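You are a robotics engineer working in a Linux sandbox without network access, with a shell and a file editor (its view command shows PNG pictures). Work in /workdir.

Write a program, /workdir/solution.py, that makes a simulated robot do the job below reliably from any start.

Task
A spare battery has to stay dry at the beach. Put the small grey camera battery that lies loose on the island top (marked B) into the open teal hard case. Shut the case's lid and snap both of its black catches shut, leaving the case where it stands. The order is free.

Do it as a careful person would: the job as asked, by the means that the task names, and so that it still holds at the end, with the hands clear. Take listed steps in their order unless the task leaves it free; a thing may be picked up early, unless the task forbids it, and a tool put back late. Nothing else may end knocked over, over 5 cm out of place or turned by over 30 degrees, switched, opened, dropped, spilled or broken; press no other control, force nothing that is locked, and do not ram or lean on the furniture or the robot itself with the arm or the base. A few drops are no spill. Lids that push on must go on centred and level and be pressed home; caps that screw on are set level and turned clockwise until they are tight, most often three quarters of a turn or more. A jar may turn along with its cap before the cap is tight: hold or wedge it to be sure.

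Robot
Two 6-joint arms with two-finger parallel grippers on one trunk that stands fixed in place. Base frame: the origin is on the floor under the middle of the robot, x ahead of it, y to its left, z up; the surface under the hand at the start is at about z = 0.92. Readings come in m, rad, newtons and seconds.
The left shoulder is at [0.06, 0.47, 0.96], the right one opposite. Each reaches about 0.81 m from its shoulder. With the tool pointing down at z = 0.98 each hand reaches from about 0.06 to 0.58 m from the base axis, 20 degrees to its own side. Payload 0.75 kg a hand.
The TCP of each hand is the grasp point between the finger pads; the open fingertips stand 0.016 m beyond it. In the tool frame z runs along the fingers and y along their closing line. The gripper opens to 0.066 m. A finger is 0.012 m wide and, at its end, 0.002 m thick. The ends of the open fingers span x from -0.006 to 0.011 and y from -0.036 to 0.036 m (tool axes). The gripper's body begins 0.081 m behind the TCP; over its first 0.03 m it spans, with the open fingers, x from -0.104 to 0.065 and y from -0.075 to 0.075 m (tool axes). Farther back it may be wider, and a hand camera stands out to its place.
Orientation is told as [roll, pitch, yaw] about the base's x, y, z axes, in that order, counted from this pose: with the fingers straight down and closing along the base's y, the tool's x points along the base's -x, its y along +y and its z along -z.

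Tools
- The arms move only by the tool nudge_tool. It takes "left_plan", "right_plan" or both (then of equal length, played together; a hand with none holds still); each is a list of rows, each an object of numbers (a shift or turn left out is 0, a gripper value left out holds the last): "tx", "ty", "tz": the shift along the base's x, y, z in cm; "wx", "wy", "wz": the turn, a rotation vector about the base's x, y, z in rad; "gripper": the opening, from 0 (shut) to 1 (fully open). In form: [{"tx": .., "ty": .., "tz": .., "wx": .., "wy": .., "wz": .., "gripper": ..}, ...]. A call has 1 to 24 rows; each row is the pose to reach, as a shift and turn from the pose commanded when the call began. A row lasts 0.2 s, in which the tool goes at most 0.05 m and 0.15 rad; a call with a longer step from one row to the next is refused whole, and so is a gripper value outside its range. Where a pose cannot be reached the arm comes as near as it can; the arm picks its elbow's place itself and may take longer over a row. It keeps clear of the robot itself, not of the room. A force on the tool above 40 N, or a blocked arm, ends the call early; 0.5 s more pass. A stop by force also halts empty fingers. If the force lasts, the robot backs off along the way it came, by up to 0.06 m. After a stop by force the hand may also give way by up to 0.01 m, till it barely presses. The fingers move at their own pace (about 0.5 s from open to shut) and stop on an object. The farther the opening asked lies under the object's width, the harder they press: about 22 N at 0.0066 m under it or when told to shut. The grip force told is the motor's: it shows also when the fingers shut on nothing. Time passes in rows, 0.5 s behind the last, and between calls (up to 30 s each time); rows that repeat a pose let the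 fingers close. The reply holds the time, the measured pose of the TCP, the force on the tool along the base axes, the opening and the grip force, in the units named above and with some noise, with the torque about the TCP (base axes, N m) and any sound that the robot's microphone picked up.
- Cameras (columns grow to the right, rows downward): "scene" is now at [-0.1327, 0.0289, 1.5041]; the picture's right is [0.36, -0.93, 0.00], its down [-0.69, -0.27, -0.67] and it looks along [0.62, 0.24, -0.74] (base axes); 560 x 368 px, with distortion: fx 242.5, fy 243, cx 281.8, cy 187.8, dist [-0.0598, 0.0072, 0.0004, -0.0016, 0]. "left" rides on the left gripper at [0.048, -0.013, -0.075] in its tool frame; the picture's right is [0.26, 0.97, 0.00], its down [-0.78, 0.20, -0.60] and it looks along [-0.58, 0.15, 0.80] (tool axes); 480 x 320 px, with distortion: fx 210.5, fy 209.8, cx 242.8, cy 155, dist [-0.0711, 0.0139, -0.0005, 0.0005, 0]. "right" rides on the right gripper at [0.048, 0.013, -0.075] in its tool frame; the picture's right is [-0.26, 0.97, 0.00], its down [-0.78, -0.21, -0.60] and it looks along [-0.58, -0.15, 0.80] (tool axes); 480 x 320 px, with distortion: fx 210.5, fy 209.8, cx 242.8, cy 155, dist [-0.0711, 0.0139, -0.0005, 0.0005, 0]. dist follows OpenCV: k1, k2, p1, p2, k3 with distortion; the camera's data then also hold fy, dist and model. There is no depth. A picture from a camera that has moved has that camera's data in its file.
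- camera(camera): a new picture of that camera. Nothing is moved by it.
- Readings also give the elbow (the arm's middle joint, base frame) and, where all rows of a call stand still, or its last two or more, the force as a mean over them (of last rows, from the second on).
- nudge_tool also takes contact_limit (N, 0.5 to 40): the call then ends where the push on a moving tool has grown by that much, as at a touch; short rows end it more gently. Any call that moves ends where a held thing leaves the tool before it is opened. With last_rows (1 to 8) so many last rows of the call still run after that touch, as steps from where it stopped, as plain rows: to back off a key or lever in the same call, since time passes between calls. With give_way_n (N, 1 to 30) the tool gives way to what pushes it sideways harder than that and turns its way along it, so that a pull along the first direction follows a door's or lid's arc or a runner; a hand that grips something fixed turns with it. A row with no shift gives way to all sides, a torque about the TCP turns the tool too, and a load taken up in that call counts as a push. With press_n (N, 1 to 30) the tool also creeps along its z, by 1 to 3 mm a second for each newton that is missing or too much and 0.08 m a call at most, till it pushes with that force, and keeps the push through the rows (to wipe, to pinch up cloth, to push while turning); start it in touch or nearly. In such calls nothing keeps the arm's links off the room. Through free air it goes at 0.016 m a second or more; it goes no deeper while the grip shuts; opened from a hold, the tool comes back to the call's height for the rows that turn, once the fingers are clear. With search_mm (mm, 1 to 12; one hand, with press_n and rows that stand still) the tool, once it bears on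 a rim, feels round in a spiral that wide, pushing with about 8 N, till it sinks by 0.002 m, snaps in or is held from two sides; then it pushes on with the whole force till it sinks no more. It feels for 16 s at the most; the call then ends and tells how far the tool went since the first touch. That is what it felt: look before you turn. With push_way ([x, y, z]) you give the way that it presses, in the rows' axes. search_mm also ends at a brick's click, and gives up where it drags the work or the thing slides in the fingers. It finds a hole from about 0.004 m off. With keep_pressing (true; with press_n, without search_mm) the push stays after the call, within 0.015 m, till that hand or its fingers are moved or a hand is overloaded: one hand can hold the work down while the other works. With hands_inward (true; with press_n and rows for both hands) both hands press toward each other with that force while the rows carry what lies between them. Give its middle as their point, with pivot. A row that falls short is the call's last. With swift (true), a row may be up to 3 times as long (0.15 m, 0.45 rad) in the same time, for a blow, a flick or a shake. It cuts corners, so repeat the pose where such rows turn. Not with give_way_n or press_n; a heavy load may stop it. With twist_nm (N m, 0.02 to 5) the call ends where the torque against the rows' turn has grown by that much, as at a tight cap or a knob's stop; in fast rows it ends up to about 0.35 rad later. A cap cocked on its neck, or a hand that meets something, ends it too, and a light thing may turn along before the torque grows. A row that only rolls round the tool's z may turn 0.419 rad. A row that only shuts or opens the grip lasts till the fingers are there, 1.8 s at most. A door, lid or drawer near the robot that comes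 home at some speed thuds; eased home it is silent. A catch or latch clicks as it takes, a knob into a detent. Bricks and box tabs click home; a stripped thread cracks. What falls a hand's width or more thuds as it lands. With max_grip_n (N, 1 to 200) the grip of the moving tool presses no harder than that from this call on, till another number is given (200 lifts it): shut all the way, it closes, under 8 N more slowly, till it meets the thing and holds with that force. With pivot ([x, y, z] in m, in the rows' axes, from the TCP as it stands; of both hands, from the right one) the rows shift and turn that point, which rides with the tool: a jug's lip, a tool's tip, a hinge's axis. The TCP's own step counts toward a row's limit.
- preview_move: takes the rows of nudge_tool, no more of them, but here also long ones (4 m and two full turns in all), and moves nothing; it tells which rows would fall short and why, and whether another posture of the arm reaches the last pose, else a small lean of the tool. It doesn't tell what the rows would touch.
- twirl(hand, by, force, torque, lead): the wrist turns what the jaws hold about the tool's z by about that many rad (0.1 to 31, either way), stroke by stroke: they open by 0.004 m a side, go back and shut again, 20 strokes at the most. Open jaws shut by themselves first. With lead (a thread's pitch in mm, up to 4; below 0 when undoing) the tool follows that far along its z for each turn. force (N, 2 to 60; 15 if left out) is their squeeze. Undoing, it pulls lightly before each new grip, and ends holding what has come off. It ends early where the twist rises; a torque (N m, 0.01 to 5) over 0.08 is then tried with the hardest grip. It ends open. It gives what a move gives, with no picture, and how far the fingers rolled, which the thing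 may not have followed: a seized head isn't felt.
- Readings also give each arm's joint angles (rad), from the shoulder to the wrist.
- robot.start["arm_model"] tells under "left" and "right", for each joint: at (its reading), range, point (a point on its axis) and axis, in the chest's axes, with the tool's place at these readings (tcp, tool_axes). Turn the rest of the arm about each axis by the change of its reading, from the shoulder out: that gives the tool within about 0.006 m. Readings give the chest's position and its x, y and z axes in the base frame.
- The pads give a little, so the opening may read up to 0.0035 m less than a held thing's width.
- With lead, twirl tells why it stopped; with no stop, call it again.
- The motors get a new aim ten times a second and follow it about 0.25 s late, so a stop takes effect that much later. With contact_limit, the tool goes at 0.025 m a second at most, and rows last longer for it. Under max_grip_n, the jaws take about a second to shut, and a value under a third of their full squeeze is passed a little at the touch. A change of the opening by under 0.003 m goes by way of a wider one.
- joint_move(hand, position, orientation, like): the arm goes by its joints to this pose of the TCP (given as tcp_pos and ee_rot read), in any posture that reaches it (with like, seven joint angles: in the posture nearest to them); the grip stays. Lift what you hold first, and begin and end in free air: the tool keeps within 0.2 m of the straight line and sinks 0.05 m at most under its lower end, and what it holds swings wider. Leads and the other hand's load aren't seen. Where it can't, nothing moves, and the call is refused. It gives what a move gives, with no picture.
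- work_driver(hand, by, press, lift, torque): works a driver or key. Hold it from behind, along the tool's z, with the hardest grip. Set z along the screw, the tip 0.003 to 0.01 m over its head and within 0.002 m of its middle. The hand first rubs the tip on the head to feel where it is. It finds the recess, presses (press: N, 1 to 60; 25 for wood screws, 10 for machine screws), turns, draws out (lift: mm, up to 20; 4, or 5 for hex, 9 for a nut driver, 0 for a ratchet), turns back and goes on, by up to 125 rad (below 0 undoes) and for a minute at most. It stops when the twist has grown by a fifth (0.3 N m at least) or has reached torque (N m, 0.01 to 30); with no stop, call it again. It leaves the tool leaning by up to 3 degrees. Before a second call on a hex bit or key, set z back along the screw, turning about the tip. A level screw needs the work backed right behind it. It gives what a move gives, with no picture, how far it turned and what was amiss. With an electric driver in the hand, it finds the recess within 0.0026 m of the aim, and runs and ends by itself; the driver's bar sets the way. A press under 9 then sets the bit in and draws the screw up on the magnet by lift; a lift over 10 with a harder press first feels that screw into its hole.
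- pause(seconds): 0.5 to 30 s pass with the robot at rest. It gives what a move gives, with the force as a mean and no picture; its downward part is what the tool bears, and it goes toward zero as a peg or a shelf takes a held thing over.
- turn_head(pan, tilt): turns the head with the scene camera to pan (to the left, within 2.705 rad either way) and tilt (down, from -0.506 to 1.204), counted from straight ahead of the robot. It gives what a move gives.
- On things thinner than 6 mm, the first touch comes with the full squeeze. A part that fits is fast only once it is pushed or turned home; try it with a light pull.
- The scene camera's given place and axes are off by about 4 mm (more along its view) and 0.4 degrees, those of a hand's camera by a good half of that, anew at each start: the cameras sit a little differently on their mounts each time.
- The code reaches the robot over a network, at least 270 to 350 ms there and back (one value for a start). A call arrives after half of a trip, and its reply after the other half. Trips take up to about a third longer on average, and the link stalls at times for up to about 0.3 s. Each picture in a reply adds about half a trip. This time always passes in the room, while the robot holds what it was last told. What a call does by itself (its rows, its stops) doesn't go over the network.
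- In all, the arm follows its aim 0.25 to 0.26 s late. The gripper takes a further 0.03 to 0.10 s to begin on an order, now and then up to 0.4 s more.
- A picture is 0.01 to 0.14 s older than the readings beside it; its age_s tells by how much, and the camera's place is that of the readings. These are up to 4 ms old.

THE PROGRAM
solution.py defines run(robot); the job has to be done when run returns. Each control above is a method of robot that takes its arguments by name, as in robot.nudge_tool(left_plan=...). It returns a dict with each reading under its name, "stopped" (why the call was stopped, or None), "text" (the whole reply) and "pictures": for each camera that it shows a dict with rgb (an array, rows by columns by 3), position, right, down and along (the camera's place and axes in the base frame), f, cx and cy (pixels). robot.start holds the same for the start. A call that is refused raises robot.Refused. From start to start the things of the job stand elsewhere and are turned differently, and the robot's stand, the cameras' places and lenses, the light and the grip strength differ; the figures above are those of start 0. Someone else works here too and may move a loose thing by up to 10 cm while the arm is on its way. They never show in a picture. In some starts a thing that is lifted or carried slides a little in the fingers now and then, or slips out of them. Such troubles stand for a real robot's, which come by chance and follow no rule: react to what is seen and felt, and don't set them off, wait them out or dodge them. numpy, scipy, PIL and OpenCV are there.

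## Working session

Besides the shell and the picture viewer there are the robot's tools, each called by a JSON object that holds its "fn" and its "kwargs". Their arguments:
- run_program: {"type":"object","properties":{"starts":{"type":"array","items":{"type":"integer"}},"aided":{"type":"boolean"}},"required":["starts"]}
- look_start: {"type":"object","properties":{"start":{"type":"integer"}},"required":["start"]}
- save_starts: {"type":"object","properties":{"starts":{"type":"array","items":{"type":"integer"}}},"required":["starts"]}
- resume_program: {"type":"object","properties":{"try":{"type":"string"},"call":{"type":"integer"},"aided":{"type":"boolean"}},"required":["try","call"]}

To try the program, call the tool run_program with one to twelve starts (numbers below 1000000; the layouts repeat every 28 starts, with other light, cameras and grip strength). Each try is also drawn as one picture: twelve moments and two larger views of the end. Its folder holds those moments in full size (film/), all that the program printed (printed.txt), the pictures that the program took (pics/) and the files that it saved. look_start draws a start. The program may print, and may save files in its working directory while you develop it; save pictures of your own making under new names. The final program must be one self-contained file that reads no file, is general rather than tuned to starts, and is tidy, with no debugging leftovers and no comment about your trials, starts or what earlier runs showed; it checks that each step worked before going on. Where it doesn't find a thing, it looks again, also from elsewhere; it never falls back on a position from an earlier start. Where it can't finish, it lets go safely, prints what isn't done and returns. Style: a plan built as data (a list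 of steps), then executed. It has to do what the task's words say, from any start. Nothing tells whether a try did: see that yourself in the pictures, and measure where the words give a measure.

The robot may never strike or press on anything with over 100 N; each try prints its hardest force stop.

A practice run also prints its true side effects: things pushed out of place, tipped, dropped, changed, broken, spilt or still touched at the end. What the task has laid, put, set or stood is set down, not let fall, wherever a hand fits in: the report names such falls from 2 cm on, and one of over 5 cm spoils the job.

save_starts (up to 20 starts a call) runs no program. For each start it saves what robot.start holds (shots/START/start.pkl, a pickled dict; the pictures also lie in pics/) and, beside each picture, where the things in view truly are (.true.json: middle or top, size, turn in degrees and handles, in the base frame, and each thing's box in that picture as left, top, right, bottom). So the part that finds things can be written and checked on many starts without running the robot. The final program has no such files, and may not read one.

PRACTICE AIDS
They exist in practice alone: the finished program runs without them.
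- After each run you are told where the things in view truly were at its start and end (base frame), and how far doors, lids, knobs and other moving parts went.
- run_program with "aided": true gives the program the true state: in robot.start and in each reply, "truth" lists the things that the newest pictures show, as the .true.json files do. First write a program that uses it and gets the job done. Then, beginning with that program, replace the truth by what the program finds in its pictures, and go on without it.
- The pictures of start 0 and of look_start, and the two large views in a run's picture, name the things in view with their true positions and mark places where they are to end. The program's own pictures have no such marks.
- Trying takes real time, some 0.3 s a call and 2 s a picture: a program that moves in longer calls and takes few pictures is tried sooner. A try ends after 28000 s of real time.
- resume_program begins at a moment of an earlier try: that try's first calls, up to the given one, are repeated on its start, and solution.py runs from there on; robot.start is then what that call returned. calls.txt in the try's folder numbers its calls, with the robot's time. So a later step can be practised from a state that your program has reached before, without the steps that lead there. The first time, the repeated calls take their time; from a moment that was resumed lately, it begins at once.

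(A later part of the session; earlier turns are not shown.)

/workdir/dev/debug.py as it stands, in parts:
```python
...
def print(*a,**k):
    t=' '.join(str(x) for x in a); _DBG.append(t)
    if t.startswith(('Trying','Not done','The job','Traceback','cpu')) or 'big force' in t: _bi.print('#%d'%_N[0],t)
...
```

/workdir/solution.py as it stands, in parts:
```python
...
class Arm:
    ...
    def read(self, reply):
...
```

```bash
cd /workdir && sed -n 420,900p solution.py
```

```text
def case_dots(case, which, nudge=0.0):
    links = np.array(case.links())[DOT_LINK[which]]
    local = DOTS[which] + nudge * DOT_WAYS[which]
    return np.einsum("nij,nj->ni", links[:, :3, :3], local) + links[:, :3, 3]


def cast(case, eye, rays):
    """Colour and distance of what each ray meets first on the case."""
    links = case.links()
    reach = np.array([piece.first_hit(apply(inverse(links[piece.link]), [eye])[0],
                                      rays @ links[piece.link][:3, :3]) for piece in CASE_PIECES])
    colours = np.array([piece.colour for piece in CASE_PIECES])[reach.argmin(axis=0)]
    return np.where(np.isfinite(reach.min(axis=0)), colours, NOTHING), reach.min(axis=0)


class Outline:
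    """The dots of the case's model at which a picture should change colour."""

    def __init__(self, picture, case, links=(TRAY, LID) + CATCHES):
        which, eye = np.flatnonzero(np.isin(DOT_LINK, links)), picture.pose[:3, 3]
        which = which[picture.shows(picture.project(case_dots(case, which)))]
        dots, ahead = case_dots(case, which), case_dots(case, which, 1e-4)
        distance, rays = np.linalg.norm(dots - eye, axis=1), unit(dots - eye)
        across = unit(np.cross(rays, ahead - dots))
        sides = [cast(case, eye, rays + across * pixels / picture.f)
                 for pixels in (0.02, -0.02, 1.5, -1.5)]
        (one, reach_one), (other, reach_other), (far_one, _), (far_other, _) = sides
        keep = ((one != other) & (one == far_one) & (other == far_other)
                & (np.abs(np.minimum(reach_one, reach_other) - distance) < 0.0015))
        self.is_teal = ((one == TEAL) | (other == TEAL))[keep]
        outward = np.where(other[keep] == np.where(self.is_teal, TEAL, BLACK), 1, -1)
        self.picture, self.which, self.pixels = picture, which[keep], picture.project(dots[keep])
        normals = unit(picture.project(ahead[keep]) - self.pixels)[:, ::-1] * [1, -1]
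        sideways = picture.project((dots + 1e-4 * across)[keep]) - self.pixels
        self.normals = normals * (outward * np.sign(np.sum(normals * sideways, axis=1)))[:, None]

    def match(self, reach):
        """How far off the picture's edges lie from the dots, and at which dots there is one."""
        teal = find_edges(self.picture.cyan, self.pixels, self.normals, reach)
        black = find_edges(-self.picture.grey, self.pixels, self.normals, reach)
        found = np.where(self.is_teal, teal[1] > 4, black[1] > 8)
        return np.where(self.is_teal, teal[0], black[0]), found

    def agreement(self):
        offset, found = self.match(3)
        return found & (np.abs(offset) < 1.3)


def lining_shape(picture, case):
    """Mask of where the black lining of the lid should show."""
    lid = case.links()[LID]
    faces_camera = apply(inverse(lid), [picture.pose[:3, 3]])[0, Z] < 0
    return picture.shape_of(apply(lid, CASE_PIECES[2].corners)) & picture.clear & faces_camera


def teal_shape(picture, case):
    """Mask of where the case should look teal."""
    tray, lid = (picture.shape_of(apply(link, piece.corners))
                 for link, piece in zip(case.links()[:2], CASE_PIECES))
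    return (tray | lid & ~lining_shape(picture, case)) & picture.clear


def teal_patch(picture):
    """The largest patch of teal that lies over the part of the table within reach."""
    labels, count = ndimage.label(ndimage.binary_dilation(picture.teal, iterations=3))
    best = np.zeros_like(picture.teal)
    for label in 1 + np.argsort(-np.bincount(labels.ravel(), minlength=count + 1)[1:])[:6]:
        patch = picture.teal & picture.clear & (labels == label)
        if patch.sum() > max(150, best.sum()):
            x, y, _ = picture.on_level(np.argwhere(patch).mean(axis=0)[::-1], TABLE + 0.05)[0]
            if 0.1 < x < 0.9 and abs(y) < 0.5:
                best = patch
    return best


def rough_cases(picture, headings, lid_angles, catch_angles):
    """Stands of the case, best first, at which its model covers the picture's teal patch."""
    patch = teal_patch(picture)
    if not patch.any():
        return []
    middle = picture.on_level(np.argwhere(patch).mean(axis=0)[::-1], TABLE + 0.05)[0, :2]
    black, scored = picture.grey < 0.55 * np.median(picture.grey[patch]), []
    for heading, lid in product(headings, lid_angles):
        case = Case(np.r_[middle, heading, lid, catch_angles])
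        for _ in range(2):
            drawn = cv2.moments(teal_shape(picture, case).astype(np.uint8), True)
            pixel = np.array([drawn["m10"], drawn["m01"]]) / max(drawn["m00"], 1)
            case.values[:2] += middle - picture.on_level(pixel, TABLE + 0.05)[0, :2]
        teal, lining = teal_shape(picture, case), lining_shape(picture, case)
        borne_out = np.count_nonzero(teal & picture.teal | lining & black)
        scored.append((borne_out / np.count_nonzero(teal | lining | patch), case))
    return [case for _, case in sorted(scored, key=lambda pair: -pair[0])]


def teal_offset(picture, case, reach):
    """The shift in pixels that lays the case's model best on the picture's teal."""
    seen = np.where(picture.clear, picture.teal - 0.5, 0).astype(np.float32)
    drawn = teal_shape(picture, case).astype(np.float32)
    score = cv2.matchTemplate(np.pad(seen, reach), drawn, cv2.TM_CCORR)
    rows, columns = np.indices(score.shape) - reach
    score -= 0.05 * drawn.sum() * (rows ** 2 + columns ** 2) / reach ** 2
    return np.array(cv2.minMaxLoc(score)[3], float) - reach


def fit_case(picture, prior, spread, reaches):
    """Fit the case's six values, and the later ones that place the camera, to a picture.

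    Returns the share of the outline that the picture bears out, the values and their covariance.
    """
    values, covariance = prior, spread
    for count, reach in enumerate(reaches):
        picture.pose = picture.pose_at(values)
        case = Case(values[:6])
        outline = Outline(picture, case)
        offset, found = outline.match(reach)
        if count == 0:
            offset, found = outline.normals @ teal_offset(picture, case, reach), outline.is_teal
        elif reach > 3:
            found &= outline.is_teal
        if found.sum() < 25:
            return 0.0, prior, spread
        which, normals = outline.which[found], outline.normals[found]
        edges = outline.pixels[found] + offset[found, None] * normals

        def misfit(v):
            pixels = picture.project(case_dots(Case(v[:6]), which), picture.pose_at(v))
            return np.sum((pixels - edges) * normals, axis=1)

        values, covariance = solve(misfit, values, prior, spread, max(0.4, reach / 6))
    picture.pose = picture.pose_at(values)
    outline = Outline(picture, Case(values[:6]))
    if outline.is_teal.sum() < 20:
        return 0.0, prior, spread
    agreement = outline.agreement()
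    return max(agreement.mean(), agreement[outline.is_teal].mean()), values, covariance


def catch_angle(picture, case, link):
    """The angle at which a catch's outline agrees best with the picture; None if it is unclear."""
    angles = degrees_from(0, 80, 2.5)
    agreements = [Outline(picture, case.with_angle(link, angle), [link]).agreement()
                  for angle in angles]
    best = np.argmax([np.sum(agreement - 0.4) for agreement in agreements])
    return angles[best] if agreements[best].sum() >= max(8, 0.4 * len(agreements[best])) else None


# ---------------------------------------------------------------------------- seeing the battery

@cache
def label_pattern(blur):
    """Points on and around the battery's label, with how blue and how bright each should look."""
    y, x = np.mgrid[-28:28.1:0.5, -36:36.1:0.5]

    def patch(x0, x1, y0, y1):
        return 1.0 * ((x >= x0) & (x <= x1) & (y >= y0) & (y <= y1))

    letter = patch(-25, -17.5, -4, 5)
    cool = 0.3 * patch(-25, 25, -17, 17) + 0.7 * patch(-25, -16, -17, 17) - 0.5 * letter
    bright = (letter + 0.6 * patch(-13, 19, 8, 12.5) + 0.35 * patch(-13, 22, -0.5, 2.3)
              + 0.35 * patch(-13, 20, -9.5, -6.7))
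    step = max(2, int(1.5e3 * blur))
    points = 1e-3 * np.stack([x, y, 0 * x], axis=-1)[::step, ::step].reshape(-1, 3)
    return points, *(ndimage.gaussian_filter(image, 2e3 * blur)[::step, ::step].ravel()
                     for image in (cool, bright, bright[::-1]))


def likeness(seen, pattern, trend):
    """Correlation of sampled values with a pattern, after a smooth trend is taken from both."""
    basis = np.linalg.qr(trend)[0]
    seen, pattern = (values - values @ basis @ basis.T for values in (seen, pattern))
    return unit(seen) @ unit(pattern)


def label_score(picture, spot):
    """A function that tells how well the picture shows the label at poses near a spot.

    Both large faces of the battery bear the label, one of them mirrored.
    """
    sight = picture.pose[:3, 3] - spot
    points, cool, *prints = label_pattern(round(max(0.0009, np.linalg.norm(sight) / picture.f), 4))
    face = (np.abs(points[:, X]) < 0.0235) & (np.abs(points[:, Y]) < 0.0155)
    plane = np.c_[np.ones(len(points)), points[:, :2]]

    def score(poses):
        pixels = picture.project(apply(poses, points))
        grey = sample(picture.grey, pixels[..., face, :])
        match = (0.6 * likeness(sample(picture.cool, pixels), cool, plane[:, :1])
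                 + 0.4 * np.maximum(*(likeness(grey, text[face], plane[face]) for text in prints)))
        return match * np.clip(4 * poses[..., :3, Z] @ unit(sight), 0, 1)
    return score


def find_label(picture, wanted, stance, close):
    """How well the label of a battery in this stance shows (1 at best), and the label's pose.

    Only places for which wanted(point) holds are tried. From close by, the label's distance is
    taken from its size in the picture, else from the table's height.
    """
    blue = ndimage.gaussian_filter(picture.blue, 1.0)
    peaks = ((blue == ndimage.maximum_filter(blue, 7)) & picture.clear
             & (blue > ndimage.uniform_filter(blue, 31) + 0.02))
    pixels = [pixel for pixel in np.argwhere(peaks)[np.argsort(-blue[peaks])][:, ::-1]
              if wanted(picture.on_level(pixel, TABLE + BATTERY_SIZE[Z])[0])]
    heading, aside = grid(degrees_from(0, 350, 10), np.linspace(-0.012, 0.012, 7))
    labels = spin(Z, heading) @ stance @ LABEL
    bands = (labels @ shift(-0.0205, aside))[:, :3, 3]
    guesses, found = [], [(0.0, None)]
    for pixel in pixels[:10 if close else 30]:
        spots = picture.on_level(pixel, TABLE + bands[:, 2:])
        score, poses = label_score(picture, spots[0]), shift(*(spots - bands).T) @ labels
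        scores = score(poses)
        guesses.append((scores.max(), poses[scores.argmax()], score))
    for _, guess, score in sorted(guesses, key=lambda guess: -guess[0])[:3]:
        ray = unit(guess[:3, 3] - picture.pose[:3, 3])

        def label(x, y, turn, depth=0.0):
            return pose_of(spin(Z, turn / 30)[:3, :3] @ guess[:3, :3],
                           guess[:3, 3] + [x / 1e3, y / 1e3, 0] + ray * depth / 3e2)

        simplex = 2 * np.eye(4 + close, 3 + close, -1)
        result = minimize(lambda v: 0.002 * np.sum(v[3:] ** 2) - score(label(*v)), simplex[0],
                          method="Nelder-Mead",
                          options={"initial_simplex": simplex, "xatol": 0.05, "fatol": 1e-4})
        found.append((-result.fun, label(*result.x)))
    return max(found, key=lambda pair: pair[0])


def shows_in_tray(picture, case):
    """Whether something of the battery's size that is not teal shows inside the tray."""
    mouth = picture.shape_of(apply(case.pose, ring(-0.055, 0.055, -0.09, 0.09, 0.05)))
    lid = case.links()[LID]
    if apply(inverse(lid), [picture.pose[:3, 3]])[0, Z] > 0:
        mouth &= ~picture.shape_of(apply(lid, CASE_PIECES[1].corners))
    labels = ndimage.label(ndimage.binary_opening(mouth & picture.clear & ~picture.teal))[0]
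    largest = np.bincount(labels.ravel(), minlength=2)[1:].max()
    area = largest * (apart(picture.pose, case.pose) / picture.f) ** 2
    return 0.3 < area / (BATTERY_SIZE[X] * BATTERY_SIZE[Y]) < 3


def bare_spots(picture, battery):
    """Places on the table that look like the top round the battery, with room on all sides."""
    cell = 0.005
    x, y = np.mgrid[0.15:0.8:cell, -0.45:0.45:cell]
    points = np.stack([x, y, np.full_like(x, TABLE)], axis=-1)
    pixels = picture.project(points.reshape(-1, 3)).reshape(x.shape + (2,))
    red, green, blue = (sample(picture.rgb[..., k], pixels) for k in range(3))
    total, distance = red + green + blue + 30, np.hypot(x - battery[X], y - battery[Y])
    bare = picture.shows(pixels)
    around = bare & (distance > 0.06) & (distance < 0.15)
    for look, tolerance in (((red - green) / total, 0.07), (np.log(total), 0.6)):
        bare = bare & (np.abs(look - np.median(look[around])) < tolerance)
    labels = ndimage.label(ndimage.binary_opening(bare | (distance < 0.06), iterations=2))[0]
    room = cell * ndimage.distance_transform_edt(labels == labels.flat[distance.argmin()])
    return points[::4, ::4][room[::4, ::4] > 0.04]


# ---------------------------------------------------------------------------- choosing moves

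@dataclass
class Path:
    """Tool poses for one arm, in the frame of the thing they are meant for."""
    arm: object = None
    poses: np.ndarray = None
    opening: float = 0.0
    cost: float = np.inf


def best_of(paths):
    return min([Path(), *paths], key=lambda path: path.cost)


def strain(joints):
    """Cost of postures along the last axis but one: a stretched arm, a joint at its limit."""
    room = np.minimum(joints - JOINT_LOW, JOINT_HIGH - joints).min(axis=(-1, -2))
    jump = np.abs(np.diff(joints, axis=-2)).max(axis=(-1, -2), initial=0)
    stretch = np.maximum(1.0 - joints[..., 2].min(axis=-1), 0) / 0.25
    cost = stretch ** 2 + 0.05 * np.abs(joints[..., 0, 3] + joints[..., 0, 5])
    return np.where((room > 0.1) & (jump < 0.8), cost, np.inf)


def gap(points, boxes):
    """Least distance between each set of points and any of the boxes."""
    return np.min([box_distance(points, *box).min(axis=-1) for box in boxes], axis=0)


def body_gap(arm, joints, boxes):
    """Clearance of the arm and of the hand behind its fingers from the boxes and the table."""
    palm = apply(tool_pose(arm.shoulder, joints), arm.palm)
    balls, boxes = arm_balls(arm.shoulder, joints), boxes + [TABLE_BOX]
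    return np.minimum(gap(palm, boxes), gap(balls, boxes) - ARM_RADIUS)


def tightness(clearance, least, ample):
    """Cost of a clearance: nothing when ample, growing as it shrinks, endless under the least."""
    cost = 3 * (np.maximum(ample - clearance, 0) / (ample - least)) ** 2
    return np.where(clearance < least, np.inf, cost)


def rate(arm, poses, costs, fingers, obstacles, only_best=True):
    """Add reach and clearance to the costs of candidate paths (candidates, stages, 4, 4).

    obstacles holds for each stage the boxes that the fingers and that the body must miss.
    A path costs more where the arm has begun one before, so that a new try goes another way.
    With only_best, candidates that cannot be the best are left at an endless cost.
    """
    joints = joint_angles(arm.shoulder, poses)
    costs = costs + strain(joints) + sum(
        np.exp(-np.sum((joints[:, 0] - posture) ** 2, axis=-1) / 0.06) for posture in arm.tried)
    order, totals = np.argsort(costs)[:np.isfinite(costs).sum()], np.full(len(costs), np.inf)
    for start in range(0, len(order), 60):
        some = order[start:start + 60]
        if only_best and costs[some[0]] >= totals.min():
            break
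        crowding = np.zeros(len(some))
        for stage, (for_fingers, for_body) in reversed(list(enumerate(obstacles))):
            crowding = np.maximum(crowding, tightness(
                body_gap(arm, joints[some, stage], for_body), 0.008, 0.035) + tightness(
                gap(apply(poses[some, stage], fingers), for_fingers), 0.003, 0.016))
            some, crowding = some[np.isfinite(crowding)], crowding[np.isfinite(crowding)]
        totals[some] = costs[some] + crowding
    return totals


def choose(arm, frame, poses, costs, opening, obstacles, load=np.zeros((0, 3))):
    fingers = np.vstack([finger_points(opening), load])
    totals = rate(arm, frame @ poses, costs, fingers, obstacles)
    return Path(arm, poses[totals.argmin()], opening, totals.min())


def stages(*poses):
    return np.stack(poses, axis=-3)


def backed_off(poses, back, up=0.0):
    return shift(z=up) @ poses @ shift(z=-back)


def look_down(arm, point, boxes):
    """The hand's camera sees a point of the table past the fingertips."""
    heading, lean, distance = grid(degrees_from(-90, 90, 15), degrees_from(0, 50, 10), [0.2, 0.28])
    poses = stages(leaning(heading, lean) @ shift(0.2 * distance, 0, -distance))
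    return choose(arm, shift(*point), poses, 2 * lean ** 2, FULL_OPENING, [(boxes, boxes)])


def all_grasps():
    """Tool poses in the battery's frame that grip it, their costs and the widths gripped."""
    turn, lean = grid(np.radians([0, 20, 90, 160, 180, 200, 270, 340]), degrees_from(-50, 50, 10))
    lengthwise = np.abs(np.sin(turn)) > 0.9
    poses = leaning(turn, lean) @ shift(*-TIP) @ shift(z=0.006)
    costs = 1.5 * lengthwise + 2 * np.sin(2 * turn) ** 2 + np.where(lean > 0, 1.5, 1) * lean ** 2
    return poses, costs, np.where(lengthwise, BATTERY_SIZE[X], BATTERY_SIZE[Y])


GRASPS, GRASP_COSTS, GRASP_WIDTHS = all_grasps()


def pick_up(grasps):
    """Stages of a grasp: two looks at the battery on the way down, then the grip."""
    return stages(backed_off(grasps @ shift(x=0.015), 0.09, 0.02),
                  backed_off(grasps, 0.025, 0.018), grasps)


def rate_pick_ups(arm, case, batteries, which):
    """Costs of the given grasps (columns) on the battery in each of the given poses (rows)."""
    poses = (batteries[:, None, None] @ pick_up(GRASPS[which])).reshape(-1, 3, 4, 4)
    costs = rate(arm, poses, np.tile(GRASP_COSTS[which], len(batteries)),
                 finger_points(FULL_OPENING), [(case.boxes(), case.boxes())] * 3, only_best=False)
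    return costs.reshape(len(batteries), -1)


def put_down(arm, case, grasp, frame, places, costs, height):
    """The best way to lower the gripped battery onto one of the places, from a height."""
    index, tilt = grid(range(len(places)), degrees_from(-30, 30, 15))
    hinge = GRASPS[grasp, :3, Y]
    tipped = np.tile(np.eye(4), (len(tilt), 1, 1))
    tipped[:, :3, :3] = Rotation.from_rotvec(np.outer(tilt, hinge)).as_matrix()
    lowest = apply(tipped, BATTERY_POINTS)[..., Z].min(axis=1)
    tools = places[index.astype(int)] @ shift(z=-lowest) @ tipped @ GRASPS[grasp]
    poses = stages(*(shift(z=part * height) @ tools for part in (1, 0.5, 0)))
    return choose(arm, frame, poses, costs[index.astype(int)] + 6 * tilt ** 2,
                  min(GRASP_WIDTHS[grasp] + 0.016, FULL_OPENING),
                  [(case.boxes(), case.boxes())] * 3, apply(inverse(GRASPS[grasp]), BATTERY_POINTS))


def into_tray(arm, case, grasp):
    x, y, heading = grid([-0.02, 0, 0.02], np.arange(-0.06, 0.061, 0.03), degrees_from(0, 345, 15))
    places = shift(x, y, TRAY_FLOOR) @ spin(Z, heading)
    return put_down(arm, case, grasp, case.pose, places, 3 * np.hypot(x, y), 0.07)


def table_places(spots):
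    index, heading = grid(range(len(spots)), degrees_from(0, 345, 15))
    return shift(*spots[index.astype(int)].T) @ spin(Z, heading)


def onto_table(arm, case, grasp, places, costs):
    return put_down(arm, case, grasp, np.eye(4), places, costs, 0.03)


def handover_costs(arm, case, places):
    """For each place on the table, what it costs this arm to bring the battery on from there."""
    which = np.flatnonzero(GRASPS[:, Y, Y] > 0.99)
    onward = [into_tray(arm, case, grasp).cost for grasp in which]
    costs = (rate_pick_ups(arm, case, places @ STANCES[0], which) + onward).min(axis=1)
    return np.tile(costs.reshape(-1, 2, 12).min(axis=1), 2).ravel()


def battery_trip(arms, case, battery, spots):
    """The best grasp and the way on from it: into the tray, or to where the other arm reaches.

    Returns the grasp's number, the path that puts the battery down, and whether into the tray.
    """
    everything = np.arange(len(GRASPS))
    pick_costs = {arm: rate_pick_ups(arm, case, battery[None], everything)[0] for arm in arms}
    best, best_cost = (None, Path(), False), np.inf
    for to_tray, extra in ((True, 0), (False, 2.5)):
        for arm, other in (arms, arms[::-1]):
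            costs = pick_costs[arm] + extra
            if costs.min() >= best_cost or not (to_tray or len(spots)):
                continue
            if not to_tray:
                places = table_places(spots)
                onward = (handover_costs(other, case, places)
                          + 3 * np.linalg.norm(places[:, :3, 3] - battery[:3, 3], axis=1))
            for grasp in np.argsort(costs)[:24]:
                if costs[grasp] >= best_cost:
                    break
                path = (into_tray(arm, case, grasp) if to_tray
                        else onto_table(arm, case, grasp, places, onward))
                if costs[grasp] + path.cost < best_cost:
                    best, best_cost = (grasp, path, to_tray), costs[grasp] + path.cost
    return best


def lid_sweep(arm, case, by_edge):
    """Shut fingers carry the lid round its hinge until it drops.

    They push on its back or, by_edge, reach over from the front and draw it along by its top edge.
    """
    lid = case.angle(LID)
    last = max(lid - radians(50), radians(7))
    if by_edge:
        y, heading, lean, roll = grid([-0.085, 0.085], degrees_from(150, 210, 10),
                                      degrees_from(40, 70, 5), [0, pi])
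        axes, costs = leaning(heading, lean, roll), 2 + lean ** 2
        upward = axes[:, :3, X] * np.sign(axes[:, Z, X, None])
        offset, radius = 0.022 * axes[:, :3, Z] + 0.005 * upward, LID_LENGTH
        angles = np.linspace(lid + radians(5), last, 6)
    else:
        y, heading, lean, roll = grid([-0.07, -0.035, 0, 0.035, 0.07], degrees_from(0, 345, 15),
                                      np.radians([0, 20, 35, 50, 65, 80]), degrees_from(0, 270, 90))
        axes, offset, radius = leaning(heading, lean, roll), np.zeros(3), 0.105
        against = np.maximum(-axes[:, :3, Z] @ [np.sin(lid), 0, -np.cos(lid)], 0)
        costs = 12 * against ** 2 + 0.5 * lean ** 2 + 5 * np.abs(y)
        angles = np.linspace(lid + radians(28), last, 6)
    hand = shift(y=y) @ shift(*offset.T) @ axes @ shift(*-TIP)
    sweep = [HINGE @ shift(radius * np.cos(a), 0, radius * np.sin(a)) @ hand for a in angles]
    ready = shift(z=0.03 * by_edge) @ sweep[0]
    tray = case.boxes(without=[LID])
    obstacles = [(case.boxes(), case.boxes())] * 2
    for angle in np.minimum(angles, lid):
        swing = np.arange(angle, 0, -0.3) if angle < LID_FALLS else [angle, angle - 0.12]
        lids = [case.with_angle(LID, lower).boxes((TRAY,) + CATCHES)[::2] for lower in swing]
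        obstacles.append((tray, sum(lids, tray)))
    poses = stages(backed_off(ready, 0.05, 0.02), ready, *sweep)
    return choose(arm, case.pose, poses, costs, 0.0, obstacles)


def catch_lift(arm, case, link, opening):
    """The lower of the open fingers slides under a catch from its side, and rises past it.

    To keep a stretched arm's wrist low, the hand may lean over further as it rises.
    """
    side, slant, lean, roll, further = grid(
        [1, -1], degrees_from(-25, 45, 5), degrees_from(35, 65, 5), [pi / 2, -pi / 2], [0, 0.25])
    heading = side * (pi / 2 + slant)
    axes = leaning(heading, lean, roll)
    lower_tip = TIP + np.outer(np.sign(-axes[:, Z, Y]), [0, opening / 2, 0])
    under, rising, risen = (
        shift(0.104 - 0.004 * np.sin(slant), CATCH_Y[link] + 0.002 * side, 0.008 + 0.06 * part)
        @ leaning(heading, lean + further * part, roll) @ shift(*-lower_tip.T)
```

```bash
cd /workdir && sed -n 900,1250p solution.py
```

```text
        @ leaning(heading, lean + further * part, roll) @ shift(*-lower_tip.T)
        for part in (0, 0.5, 1))
    poses = stages(backed_off(under, 0.07, 0.03), backed_off(under, 0.04), under, rising, risen)
    camera_faces_case = axes[:, X, X] > 0
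    costs = 3 * (lean - radians(55)) ** 2 + slant ** 2 + 2 * further + 1.0 * ~camera_faces_case
    obstacles = [(case.boxes(), case.boxes())] * 2 + [(case.boxes([link]), case.boxes())] * 3
    return choose(arm, case.pose, poses, costs, opening, obstacles)


PINCH_WIDTHS = np.arange(FULL_OPENING, 0.025, -0.005)


def pinching(pose, width):
    """The tool's pose at a narrower opening, with the finger on the lid still in its place."""
    outward = np.sign(pose[..., X, Y])
    return pose @ shift(y=outward * (width - FULL_OPENING) / 2)


def catch_pinch(arm, case, link):
    """One fingertip stands on the lid while the other presses the raised catch home."""
    slant, dip, lean, roll = grid(degrees_from(-25, 25, 12.5), np.radians([16, 22, 30]),
                                  degrees_from(-45, 45, 7.5), [pi / 2, -pi / 2])
    axes = spin(Z, slant) @ spin(Y, dip) @ spin(X, lean)
    y = CATCH_Y[link] - apply(axes, [[0.04, 0, 0.012]])[:, 0, Y]
    standing = (shift(0.048, y, LID_TOP + 0.005 * np.abs(np.sin(lean))) @ axes
                @ shift(x=FULL_OPENING / 2) @ FINGERS_DOWN @ spin(Z, roll) @ shift(*-TIP))
    poses = stages(backed_off(standing, 0.05, 0.04), backed_off(standing, 0.0, 0.02), standing)
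    camera_below = np.maximum(-standing[:, Z, X], 0)
    costs = 6 * slant ** 2 + 3 * lean ** 2 + 10 * (dip - radians(19)) ** 2 + camera_below
    others = [box for other in CATCHES if other != link
              for box in case.boxes(without=(TRAY, LID, link))]
    return choose(arm, case.pose, poses, costs, FULL_OPENING, [(others, case.boxes())] * 3)


def raised(arm, joints, height):
    """Postures with the hand at a height or above, each with its cost.

    The hand rises as it is, drawn in more or less, or else the whole arm swings up at the shoulder.
    """
    tool = tool_pose(arm.shoulder, joints)
    outward, rise = (tool[:3, 3] - arm.shoulder)[:2], max(TABLE + height - tool[Z, 3], 0)
    drawn_in = shift(*np.outer(-unit(outward), [0, 0.08, 0.16, 0.26]), rise) @ tool
    swung = joints - np.arctan2(rise, np.linalg.norm(outward)) * np.eye(6)[1]
    postures = np.vstack([joint_angles(arm.shoulder, drawn_in), swung])
    return zip(np.clip(postures, JOINT_LOW + 0.05, JOINT_HIGH - 0.05), [0, 0, 0, 0, 0.5])


def route(arm, goal, boxes, fingers, loaded):
    """Joint angles that lead to a goal clear of the boxes; low over the table when loaded."""
    ends = np.array([arm.joints, goal])
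    ways = [([ends[0], first, second, goal], first_cost + second_cost)
            for height in (0, 0.06, 0.09, 0.13, 0.18, 0.24, 0.3)
            for (first, first_cost), (second, second_cost)
            in product(*(raised(arm, end, height) for end in ends))]
    corners, costs = map(np.array, zip(*ways))
    joints = np.concatenate([np.linspace(corners[:, leg], corners[:, leg + 1], count, axis=1)[:, 1:]
                             for leg, count in enumerate((6, 15, 6))], axis=1)
    places = tool_pose(arm.shoulder, joints)[..., :3, 3]
    costs += (3 * np.linalg.norm(np.diff(places, axis=1), axis=-1).sum(axis=1)
              + 10 * loaded * (places[..., Z].max(axis=1) - TABLE))

    def clearance(postures):
        tips = apply(tool_pose(arm.shoulder, postures), fingers)
        table = tips[..., Z].min(axis=-1) - TABLE + 0.015
        return np.minimum(np.minimum(gap(tips, boxes), table), body_gap(arm, postures, boxes))

    least = min(clearance(ends).min() - 0.003, 0.015)
    best, best_cost = None, np.inf
    for index in np.argsort(costs):
        if costs[index] >= best_cost:
            break
        cost = costs[index] + 2 * tightness(clearance(joints[index]), least, 0.045).mean()
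        if cost < best_cost:
            best, best_cost = corners[index, 1:], cost
    if best is None:
        raise Setback("there is no clear way for the arm")
    return best


# ---------------------------------------------------------------------------- what is known

class Belief:
    """One Gaussian estimate of the things' places and of the errors in the robot's readings."""
    CASE, BATTERY, HEAD = np.arange(6), np.arange(6, 9), np.arange(9, 15)
    JOINTS = {"left": np.arange(15, 21), "right": np.arange(21, 27)}

    def __init__(self):
        joints = [0.012, 0.015, 0.02, 0.035, 0.035, 0.035]
        self.values = np.zeros(27)
        self.spread = np.diag(np.square([1.0] * 9 + [0.003] * 3 + [0.006] * 3 + joints * 2))

    def loosen(self, part, amounts):
        self.spread[part, part] += np.square(amounts)

    def replace(self, part, values, amounts):
        self.values[part] = values
        self.spread[part, :] = self.spread[:, part] = 0
        self.loosen(part, amounts)


# ---------------------------------------------------------------------------- moving an arm

DEAD_BAND = np.array([0.002, 0.013, 0.006, 0.002, 0.002, 0.002])
PARKED = np.array([0.0, -0.45, 1.6, 0.0, 1.95, 0.0])


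class Arm:
    """One arm. Its moves make up for the errors of its readings and for its joints' friction."""

    def __init__(self, robot, side, belief):
        start = robot.start
        self.robot, self.side, self.belief, self.part = robot, side, belief, Belief.JOINTS[side]
        self.shoulder = np.add(start["chest position"], start["arm_model"][side]["point"][1])
        self.read(start)
        self.command, self.asked, self.last_seen = self.read_pose, self.readings, self.readings
        self.sag, self.way = np.zeros(6), np.zeros(6)
        self.parked, self.grasp, self.tried = False, None, []
        self.nominal_mount = inverse(self.read_pose) @ Picture(start["pictures"][side]).pose
        self.mount, self.palm = self.nominal_mount, palm_points(self.nominal_mount)

    def read(self, reply):
        turn = Rotation.from_euler("xyz", reply[f"{self.side}_ee_rot"]).as_matrix()
        self.read_pose = pose_of(turn, reply[f"{self.side}_tcp_pos"]) @ FINGERS_DOWN
        self.readings = joint_angles(self.shoulder, self.read_pose)
        self.width = reply[f"{self.side}_grip_width"]
        self.squeeze = reply[f"{self.side}_grip_force"]
        self.clicked = "click" in reply["text"]
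        if self.width < 0.012:
            self.grasp = None

    @property
    def joints(self):
        return self.readings + self.belief.values[self.part]

    @property
    def pose(self):
        return tool_pose(self.shoulder, self.joints)

    @property
    def load(self):
        """The corners of the held battery in the tool frame; none if the hand is empty."""
        if self.grasp is None:
            return np.zeros((0, 3))
        return apply(inverse(GRASPS[self.grasp]), BATTERY_POINTS)

    def posture(self, pose):
        joints = joint_angles(self.shoulder, pose)
        if np.any((joints < JOINT_LOW) | (joints > JOINT_HIGH)):
            raise Setback(f"the {self.side} arm does not reach that far")
        return joints

    def send(self, poses, opening):
        """Command these tool poses, one a row."""
        for first in range(0, len(poses), 24):
            some, plan = np.array(poses[first:first + 24]), []
            for move, turn in zip(*difference(self.command, some)):
                plan.append(dict(zip(("tx", "ty", "tz", "wx", "wy", "wz"),
                                     np.r_[100 * move, turn].tolist())))
                if opening is not None:
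                    plan[-1]["gripper"] = float(np.clip(opening / FULL_OPENING, 0, 1))
            reply = self.robot.nudge_tool(**{f"{self.side}_plan": plan})
            self.read(reply)
            self.command, self.parked = some[-1], False
            if reply["stopped"] or "out of reach" in reply["text"]:
                self.command, self.asked = self.read_pose, self.readings
                raise Setback(reply["stopped"] or f"the {self.side} arm fell short")

    def rows_between(self, start, end, pace):
        move, turn = difference(*(tool_pose(self.shoulder, np.linspace(start, end, 9)[part])
                                  for part in (slice(8), slice(1, 9))))
        count = 8 * max(np.linalg.norm(move, axis=1).max() / pace,
                        np.linalg.norm(turn, axis=1).max() / 0.13)
        steps = np.linspace(start, end, int(count + 0.95) + 1)[1:]
        return list(tool_pose(self.shoulder, steps))

    def follow(self, postures, pace=0.04, opening=None, touching=False):
        """Go through postures, each leg straight in the joints, at most pace metres a row.

        A joint that turns back is first led across its dead band. Unless the hand is touching
        something, what the joints fall short by is taken for sag and made up for from then on.
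        """
        aim, rows = joint_angles(self.shoulder, self.command), []
        for posture in postures:
            wanted = posture - self.belief.values[self.part]
            change = wanted - self.asked
            self.way = np.where(np.abs(change) > 0.002, np.sign(change), self.way)
            lead = self.sag + self.way * DEAD_BAND
            rows += self.rows_between(aim, self.asked + lead, 0.04)
            rows += self.rows_between(self.asked + lead, wanted + lead, pace)
            aim, self.asked = wanted + lead, wanted
        self.send(rows or [self.command], opening)
        if not touching:
            self.sag = np.clip(self.sag + self.asked - self.readings, -0.05, 0.05)
            self.asked = self.readings

    def settle(self, pose):
        for _ in range(3):
            if apart(self.pose, pose) > 0.002:
                self.follow([self.posture(pose)], pace=0.015)

    def glide(self, pose, step=0.015, touching=False):
        """Go straight to a pose in short calls, each of which corrects the one before."""
        start, (move, turn) = self.pose, difference(self.pose, pose)
        for part in np.linspace(0, 1, int(apart(start, pose) / step) + 2)[1:]:
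            next_pose = pose_of(Rotation.from_rotvec(part * turn).as_matrix() @ start[:3, :3],
                                start[:3, 3] + part * move)
            self.follow([self.posture(next_pose)], step / 2, touching=touching and part == 1)
            if apart(self.pose, next_pose) > 0.02:
                raise Setback(f"something is in the way of the {self.side} hand")

    def grip(self, opening):
        self.send([self.command], opening)

    def go_to(self, goal, boxes, opening=None):
        """Travel clear of the boxes to a posture; from the parking place, swing round first."""
        if self.parked:
            self.follow([np.r_[goal[0], PARKED[1:]]], opening=opening)
        fingers = np.vstack([finger_points(max(self.width, opening or 0)), self.load])
        loaded = self.grasp is not None
        self.follow(route(self, goal, boxes, fingers, loaded), 0.025 if loaded else 0.04, opening)

    def park(self, boxes):
        if not self.parked:
            self.go_to(np.r_[self.joints[0], PARKED[1:]], boxes)
            self.follow([PARKED], opening=FULL_OPENING if self.grasp is None else None)
            self.parked = True


# ---------------------------------------------------------------------------- looking

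LOOKOUT_POINTS = [(x, y, TABLE) for y in (-0.1, 0.12, -0.3, 0.34) for x in (0.55, 0.36)]
RAISED_CATCH, SHUT = radians(46), radians(7)
SURE = 2  # signs that a catch has taken: its click gives both, a look gives or takes away one


class Workplace:
    """The robot's arms and cameras, and what they have found out so far."""

    def __init__(self, robot):
        self.robot, self.belief = robot, Belief()
        self.arms = [Arm(robot, side, self.belief) for side in ("left", "right")]
        self.overview, self.stance = None, STANCES[0]
        self.case_found = False
        self.sightings = []  # whether each sighting of the battery since its last grip held good
        self.battery_astray = False  # gripped, and not known to have been set down
        self.battery_stowed = False
        self.signs = dict.fromkeys(CATCHES, 0)

    @property
    def case(self):
        return Case(self.belief.values[Belief.CASE])

    @property
    def boxes(self):
        return self.case.boxes() if self.case_found else [ROOM_FOR_CASE]

    @property
    def battery(self):
        return standing_at(self.belief.values[Belief.BATTERY]) @ self.stance

    @property
    def loose_catches(self):
        return [link for link in CATCHES if self.signs[link] < SURE]

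    def park(self, but=None):
        for arm in self.arms:
            if arm is not but:
                arm.park(self.boxes)

    def approach(self, path, frame):
        """Bring the path's arm, with the other one parked, to the first pose of the path."""
        if not np.isfinite(path.cost):
            raise Setback("neither arm can get at it")
        arm = path.arm
        self.park(but=arm)
        arm.tried.append(arm.posture(frame @ path.poses[0]))
        arm.go_to(arm.tried[-1], self.boxes, path.opening if arm.grasp is None else None)
        return arm

    def picture(self, arm=None):
        """A new picture from an arm's camera or, without an arm, from the head's."""
        name = arm.side if arm else "scene"
        picture = Picture(self.robot.camera(camera=name)["pictures"][name])
        said = picture.pose
        if arm:
            readings = joint_angles(arm.shoulder, said @ inverse(arm.nominal_mount))
            travelled = min(np.abs(readings - arm.last_seen).max(), 1.0)
            self.belief.loosen(arm.part, (0.15 + travelled) * np.repeat([0.005, 0.012], 3))
            arm.last_seen = readings
            picture.pose_at = lambda v: tool_pose(arm.shoulder, readings + v[arm.part]) @ arm.mount
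            for side in (1, -1):
                finger = np.vstack(finger_rings(arm.width, side)[:2])
                picture.hide(apply(said @ inverse(arm.mount), finger), 5)
            if arm.grasp is not None:
                picture.hide(apply(said @ inverse(arm.mount), arm.load), 12)
        else:
            picture.pose_at = lambda v: said @ moved(v[Belief.HEAD])
        picture.pose = picture.pose_at(self.belief.values)
        return picture

    def lookouts(self, points):
        """Pictures from the hands' cameras, looking down on one point after another."""
        for point in points:
            path = best_of(look_down(arm, point, self.boxes) for arm in self.arms)
            if np.isfinite(path.cost):
                yield self.picture(self.approach(path, shift(*point)))

    def search_case(self, picture):
        """Look for the case all over a picture; say whether it was found."""
        known = self.case.values
        if self.case_found:
            guesses = [self.case] + rough_cases(picture, known[2] + degrees_from(-60, 60, 10),
                                                degrees_from(0, 120, 20), known[4:])
        else:
            guesses = rough_cases(picture, degrees_from(0, 350, 10), [OPEN_LID], [OPEN_CATCH] * 2)
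        fits = []
        for guess in guesses[:24]:
            trial = deepcopy(self.belief)
            trial.replace(Belief.CASE, guess.values, [0.02, 0.02, 0.2, 0.15, 0.03, 0.03])
            fits.append(fit_case(picture, trial.values, trial.spread, (6, 6, 4, 3, 2, 2)))
            if len(fits) >= 4 and max(quality for quality, _, _ in fits) > 0.8:
                break
        return self.accept(picture, fits, 0.7)

    def accept(self, picture, fits, least):
        """Take over the best of some fits of the case, if it is good enough."""
        quality, values, spread = max(fits, key=lambda fit: fit[0], default=(0, None, None))
        if quality >= least:
            self.belief.values, self.belief.spread, self.case_found = values, spread, True
        picture.pose = picture.pose_at(self.belief.values)
        return quality >= least

    def survey(self):
        """With both arms out of the way, find the case from the head or else from the hands."""
        self.park()
        self.overview = self.picture()
        if not (self.search_case(self.overview)
                or any(map(self.search_case, self.lookouts(LOOKOUT_POINTS)))):
            raise Setback("the case is not to be seen")

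    def match_case(self, picture):
        """Fit the case near its known place in a hand camera's picture; say whether it fits."""
        self.belief.loosen(Belief.CASE[:3], [0.002, 0.002, 0.01])
        fit = partial(fit_case, picture, self.belief.values, self.belief.spread)
        return (self.accept(picture, [fit((40, 20, 12, 8, 5, 3, 3)), fit((10, 8, 5, 3, 3))], 0.55)
                or self.accept(picture, [fit((40, 30, 24, 20, 16, 12, 10, 8, 5, 3, 3))], 0.7))

    def sight_case(self, arm, needed=True):
        """Place the hand against the case by its own camera; returns the picture."""
        before, picture = self.case.pose, self.picture(arm)
        in_view = Outline(picture, self.case).is_teal.sum() > 80
```

```bash
cd /workdir && sed -n 1250,1529p solution.py; python3 - <<'E'
import ast,re
src=open('/workdir/solution.py').read()
t=ast.parse(src)
names=set()
for n in ast.walk(t):
    if isinstance(n,(ast.FunctionDef,ast.ClassDef)): names.add(n.name)
    if isinstance(n,ast.Name) and isinstance(n.ctx,ast.Store): names.add(n.id)
    if isinstance(n,ast.alias): names.add((n.asname or n.name))
    if isinstance(n,ast.arg): names.add(n.arg)
for k in sorted(names):
    if len(re.findall(r'\b'+re.escape(k)+r'\b',src))<2: print('unused',k)
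E
```

```text
        in_view = Outline(picture, self.case).is_teal.sum() > 80
        if not self.match_case(picture) and (needed or in_view):
            raise Setback("the case is not where it was")
        if apart(before, self.case.pose) > 0.025:
            raise Setback("the case has been moved")
        return picture

    def sight_catch(self, arm, link, felt):
        """A catch's angle as a hand's camera shows it; the one felt holds unless that differs."""
        seen = catch_angle(self.sight_case(arm), self.case, link)
        agrees = seen is None or abs(seen - felt) < radians(12)
        self.belief.replace(Belief.CASE[2 + link], felt if agrees else seen, 0.05)
        return seen

    def see_battery(self, picture, wanted, close=False):
        """Find the battery's label in a picture; say whether it was found."""
        finds = [(*find_label(picture, wanted, stance, close), stance)
                 for stance in (STANCES if self.battery_astray else STANCES[:1])]
        score, label, stance = max(finds, key=lambda find: find[0] + 0.05 * (find is finds[0]))
        if label is None:
            return False
        move, turn = difference(self.battery @ LABEL, label)
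        expected = close and np.linalg.norm(move[:2]) < 0.03 and np.linalg.norm(turn) < 0.25
        if score < (0.55 if expected else 0.7):
            return False
        if expected:
            self.belief.loosen(Belief.BATTERY, [0.006, 0.006, 0.05])
        else:
            foot = label @ inverse(stance @ LABEL)
            values = np.r_[foot[:2, 3], np.arctan2(foot[Y, X], foot[X, X])]
            self.belief.replace(Belief.BATTERY, values, [0.05, 0.05, 0.5])
        self.stance, seen = stance, inverse(picture.pose) @ label
        ray, distance = unit(seen[:3, 3]), np.linalg.norm(seen[:3, 3])

        def misfit(v):
            face = standing_at(v[Belief.BATTERY]) @ stance @ LABEL
            move, turn = difference(seen, inverse(picture.pose_at(v)) @ face)
            across = move - ray * (ray @ move)
            return np.r_[across / (0.004 * distance), close * (ray @ move) / (0.02 * distance),
                         turn @ picture.pose[Z, :3] / 0.03]

        belief = self.belief
        belief.values, belief.spread = solve(misfit, belief.values, belief.values, belief.spread, 1)
        return True

    def in_tray(self, point):
        x, y, _ = apply(inverse(self.case.pose), [point])[0]
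        return abs(x) < 0.06 and abs(y) < 0.095

    def on_table(self, point):
        return 0.15 < point[X] < 0.78 and abs(point[Y]) < 0.5 and not self.in_tray(point)

    def find_battery(self):
        """Look for the battery from the head, unless that has misled twice, then from the hands."""
        if self.sightings and self.sightings[-1]:
            return
        if self.sightings.count(False) < 2 and self.see_battery(self.overview, self.on_table):
            return
        tray = self.case.pose[:3, 3]
        hidden = tray + 0.2 * unit((tray - self.overview.pose[:3, 3]) * [1, 1, 0])
        for picture in self.lookouts([tray] * self.battery_astray + [hidden] + LOOKOUT_POINTS):
            if self.match_case(picture) and self.battery_astray:
                self.battery_stowed = shows_in_tray(picture, self.case)
            if self.battery_stowed or self.see_battery(picture, self.on_table):
                return
        raise Setback("the battery is not to be seen")

    def sight_battery(self, arm):
        """Place the hand against the battery by its own camera."""
        before, picture = self.battery, self.picture(arm)
        self.sightings.append(self.see_battery(
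            picture, lambda spot: apart(before, shift(*spot)) < 0.08, close=True))
        if not self.sightings[-1]:
            raise Setback("the battery is not where it was")
        move, turn = difference(before, self.battery)
        if np.linalg.norm(move) > 0.025 or np.linalg.norm(turn) > 0.25:
            raise Setback("the battery has been moved")


# ---------------------------------------------------------------------------- the steps

def get_ready(place):
    """Park the arms, learn where the hands' cameras sit, and find the case."""
    place.park()
    for arm in place.arms:
        pictures = [Picture(place.robot.start["pictures"][arm.side]), place.picture(arm)]
        arm.mount = camera_on_hand(pictures, arm.nominal_mount)
    place.robot.turn_head(pan=0.0, tilt=0.75)
    place.survey()


def check_hold(arm):
    if arm.grasp is None:
        raise Setback("the battery is not between the fingers")


def take_battery(place, arm, grasp):
    _, near, gripping = poses = pick_up(GRASPS[grasp])
    place.approach(Path(arm, poses, FULL_OPENING, 0.0), place.battery)
    place.sight_battery(arm)
    arm.glide(place.battery @ near, step=0.04)
    place.sight_battery(arm)
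    place.sightings, place.battery_astray = [], True
    arm.settle(place.battery @ near)
    arm.glide(place.battery @ gripping, touching=True)
    arm.grip(0.0)
    if abs(arm.width - GRASP_WIDTHS[grasp]) > 0.008:
        raise Setback("the fingers have not closed squarely on the battery")
    arm.grasp = grasp
    arm.glide(shift(z=0.03) @ arm.pose, step=0.04)
    check_hold(arm)


def set_battery_down(place, path, to_tray):
    arm = place.approach(path, place.case.pose if to_tray else np.eye(4))
    check_hold(arm)
    if to_tray:
        place.sight_case(arm, needed=False)
    above, _, down = (place.case.pose if to_tray else np.eye(4)) @ path.poses
    arm.settle(above)
    arm.glide(shift(z=0.012) @ down, step=0.02)
    check_hold(arm)
    arm.glide(shift(z=-0.003) @ down, step=0.02, touching=True)
    arm.grasp, place.battery_astray = None, to_tray
    arm.grip(path.opening)
    arm.glide(above, step=0.025)
    arm.grip(FULL_OPENING)
    if to_tray:
        place.battery_stowed = shows_in_tray(place.sight_case(arm), place.case)


def choose_trip(place):
    """The battery's trip. If it seems just out of reach, head for a nearer spot and look there."""
    spots = bare_spots(place.overview, place.battery[:3, 3])
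    farther = np.max([np.linalg.norm(spots - arm.shoulder, axis=1) for arm in place.arms], axis=0)
    for nearer in (0.0, 0.02, 0.04):
        grasp, path, to_tray = battery_trip(
            place.arms, place.case, shift(-nearer) @ place.battery, spots[np.argsort(farther)[:40]])
        if grasp is not None:
            place.belief.values[Belief.BATTERY[X]] -= nearer
            place.belief.loosen(Belief.BATTERY[X], nearer)
            return grasp, path, to_tray
    place.sightings.append(False)
    raise Setback("neither arm can get at the battery")


def move_battery(place):
    """Carry the battery into the tray or, first, to where the other arm can take it on."""
    place.find_battery()
    if place.battery_stowed:
        return
    grasp, path, to_tray = choose_trip(place)
    take_battery(place, path.arm, grasp)
    set_battery_down(place, path, to_tray)
    place.survey()


def shut_lid(place):
    path = best_of(lid_sweep(arm, place.case, by_edge)
                   for arm in place.arms for by_edge in (False, True))
    arm = place.approach(path, place.case.pose)
    place.sight_case(arm, needed=False)
    _, ready, *sweep = place.case.pose @ path.poses
    arm.glide(ready, step=0.03)
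    arm.settle(ready)
    arm.follow([arm.posture(pose) for pose in sweep], pace=0.008, touching=True)
    arm.glide(backed_off(sweep[-1], 0.04, 0.02), step=0.08)
    place.survey()


def close_in(place, path):
    """Come to a path's second pose, with a look at the case from its first and from there."""
    arm = place.approach(path, place.case.pose)
    place.sight_case(arm)
    arm.glide(place.case.pose @ path.poses[1], step=0.03)
    place.sight_case(arm)
    arm.settle(place.case.pose @ path.poses[1])
    return arm


def raise_catch(place):
    paths = {link: best_of(catch_lift(arm, place.case, link, opening)
                           for arm in place.arms for opening in (0.045, FULL_OPENING))
             for link in CATCHES if place.case.angle(link) > RAISED_CATCH}
    link = min(paths, key=lambda link: paths[link].cost)
    arm = close_in(place, paths[link])
    far, _, under, _, risen = place.case.pose @ paths[link].poses
    arm.glide(under)
    arm.glide(risen, step=0.012)
    arm.glide(far, step=0.08)
    place.sight_catch(arm, link, felt=radians(22))


def snap_catch(place):
    link = min(place.loose_catches, key=place.case.angle)
    path = best_of(catch_pinch(arm, place.case, link) for arm in place.arms)
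    arm, (far, near, standing) = close_in(place, path), path.poses
    case = place.case.pose
    arm.glide(case @ shift(z=0.004) @ standing)
    for width in PINCH_WIDTHS:
        pressing = case @ shift(z=-0.008) @ pinching(standing, width)
        arm.follow([arm.posture(pressing)], 0.005, width, touching=True)
        if arm.clicked:
            place.signs[link] = SURE
        if arm.clicked or arm.squeeze > 12:
            break
    wider = min(arm.width + 0.012, FULL_OPENING)
    arm.follow([arm.posture(case @ pinching(near, wider))], 0.008, wider, touching=True)
    arm.follow([arm.posture(case @ far)], opening=FULL_OPENING)
    place.belief.loosen(Belief.CASE[:3], [0.005, 0.005, 0.03])
    seen = place.sight_catch(arm, link, felt=0.0 if place.signs[link] else OPEN_CATCH)
    if seen is not None:
        place.signs[link] = max(place.signs[link] + (1 if seen < SHUT else -1), 0)


def catches_raised(count):
    return lambda place: sum(place.case.angle(link) <= RAISED_CATCH for link in CATCHES) >= count


def catches_shut(count):
    return lambda place: len(CATCHES) - len(place.loose_catches) >= count


def hands_are_clear(place):
    return all(arm.parked for arm in place.arms)


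def recover(place):
    """Put a held battery back, draw the hands away, and look at the table afresh."""
    for arm in place.arms:
        if arm.grasp is not None:
            places = table_places(np.array([[*place.battery[:2, 3], TABLE]]))
            path = onto_table(arm, place.case, arm.grasp, places, np.zeros(len(places)))
            set_battery_down(place, path, to_tray=False)
        elif not arm.parked:
            arm.grip(min(arm.width + 0.012, FULL_OPENING))
            with suppress(Setback):
                arm.glide(backed_off(arm.pose, 0.04, 0.01), step=0.08)
    place.survey()


# ---------------------------------------------------------------------------- the plan

@dataclass
class Step:
    what: str
    do: callable
    is_done: callable
    tries: int = 5


def attempt(place, what, do):
    """Do something; say whether it went without a setback."""
    try:
        do(place)
    except (Setback, place.robot.Refused, ValueError) as setback:
        print(f"Trying to {what}: {setback}.")
        return False
    return True


def run(robot):
    plan = [
        Step("find the case", get_ready, lambda place: place.case_found, 2),
        Step("put the battery into the case", move_battery, lambda place: place.battery_stowed, 10),
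        Step("shut the lid", shut_lid, lambda place: place.case.angle(LID) < SHUT),
        Step("raise one catch", raise_catch, catches_raised(1)),
        Step("snap one catch shut", snap_catch, catches_shut(1)),
        Step("raise the other catch", raise_catch, catches_raised(2)),
        Step("snap the other catch shut", snap_catch, catches_shut(2)),
        Step("take the hands away", Workplace.park, hands_are_clear)]
    place = Workplace(robot)
    while (left := [step for step in plan if not step.is_done(place)]) and left[0].tries:
        step = left[0]
        step.tries -= 1
        if not attempt(place, step.what, step.do):
            any(attempt(place, "draw back", recover) for _ in range(3))
    if left:
        attempt(place, "take the hands away", Workplace.park)
    print("Not done: " + "; ".join(step.what for step in left) if left else "The job is done.")
unused run
```

```bash
cd /workdir && cp solution.py dev/final_035.py && python3 -c "import solution" && md5sum solution.py
```

```text
37f19c3bb048935b7fae6c341acaf066  solution.py
```

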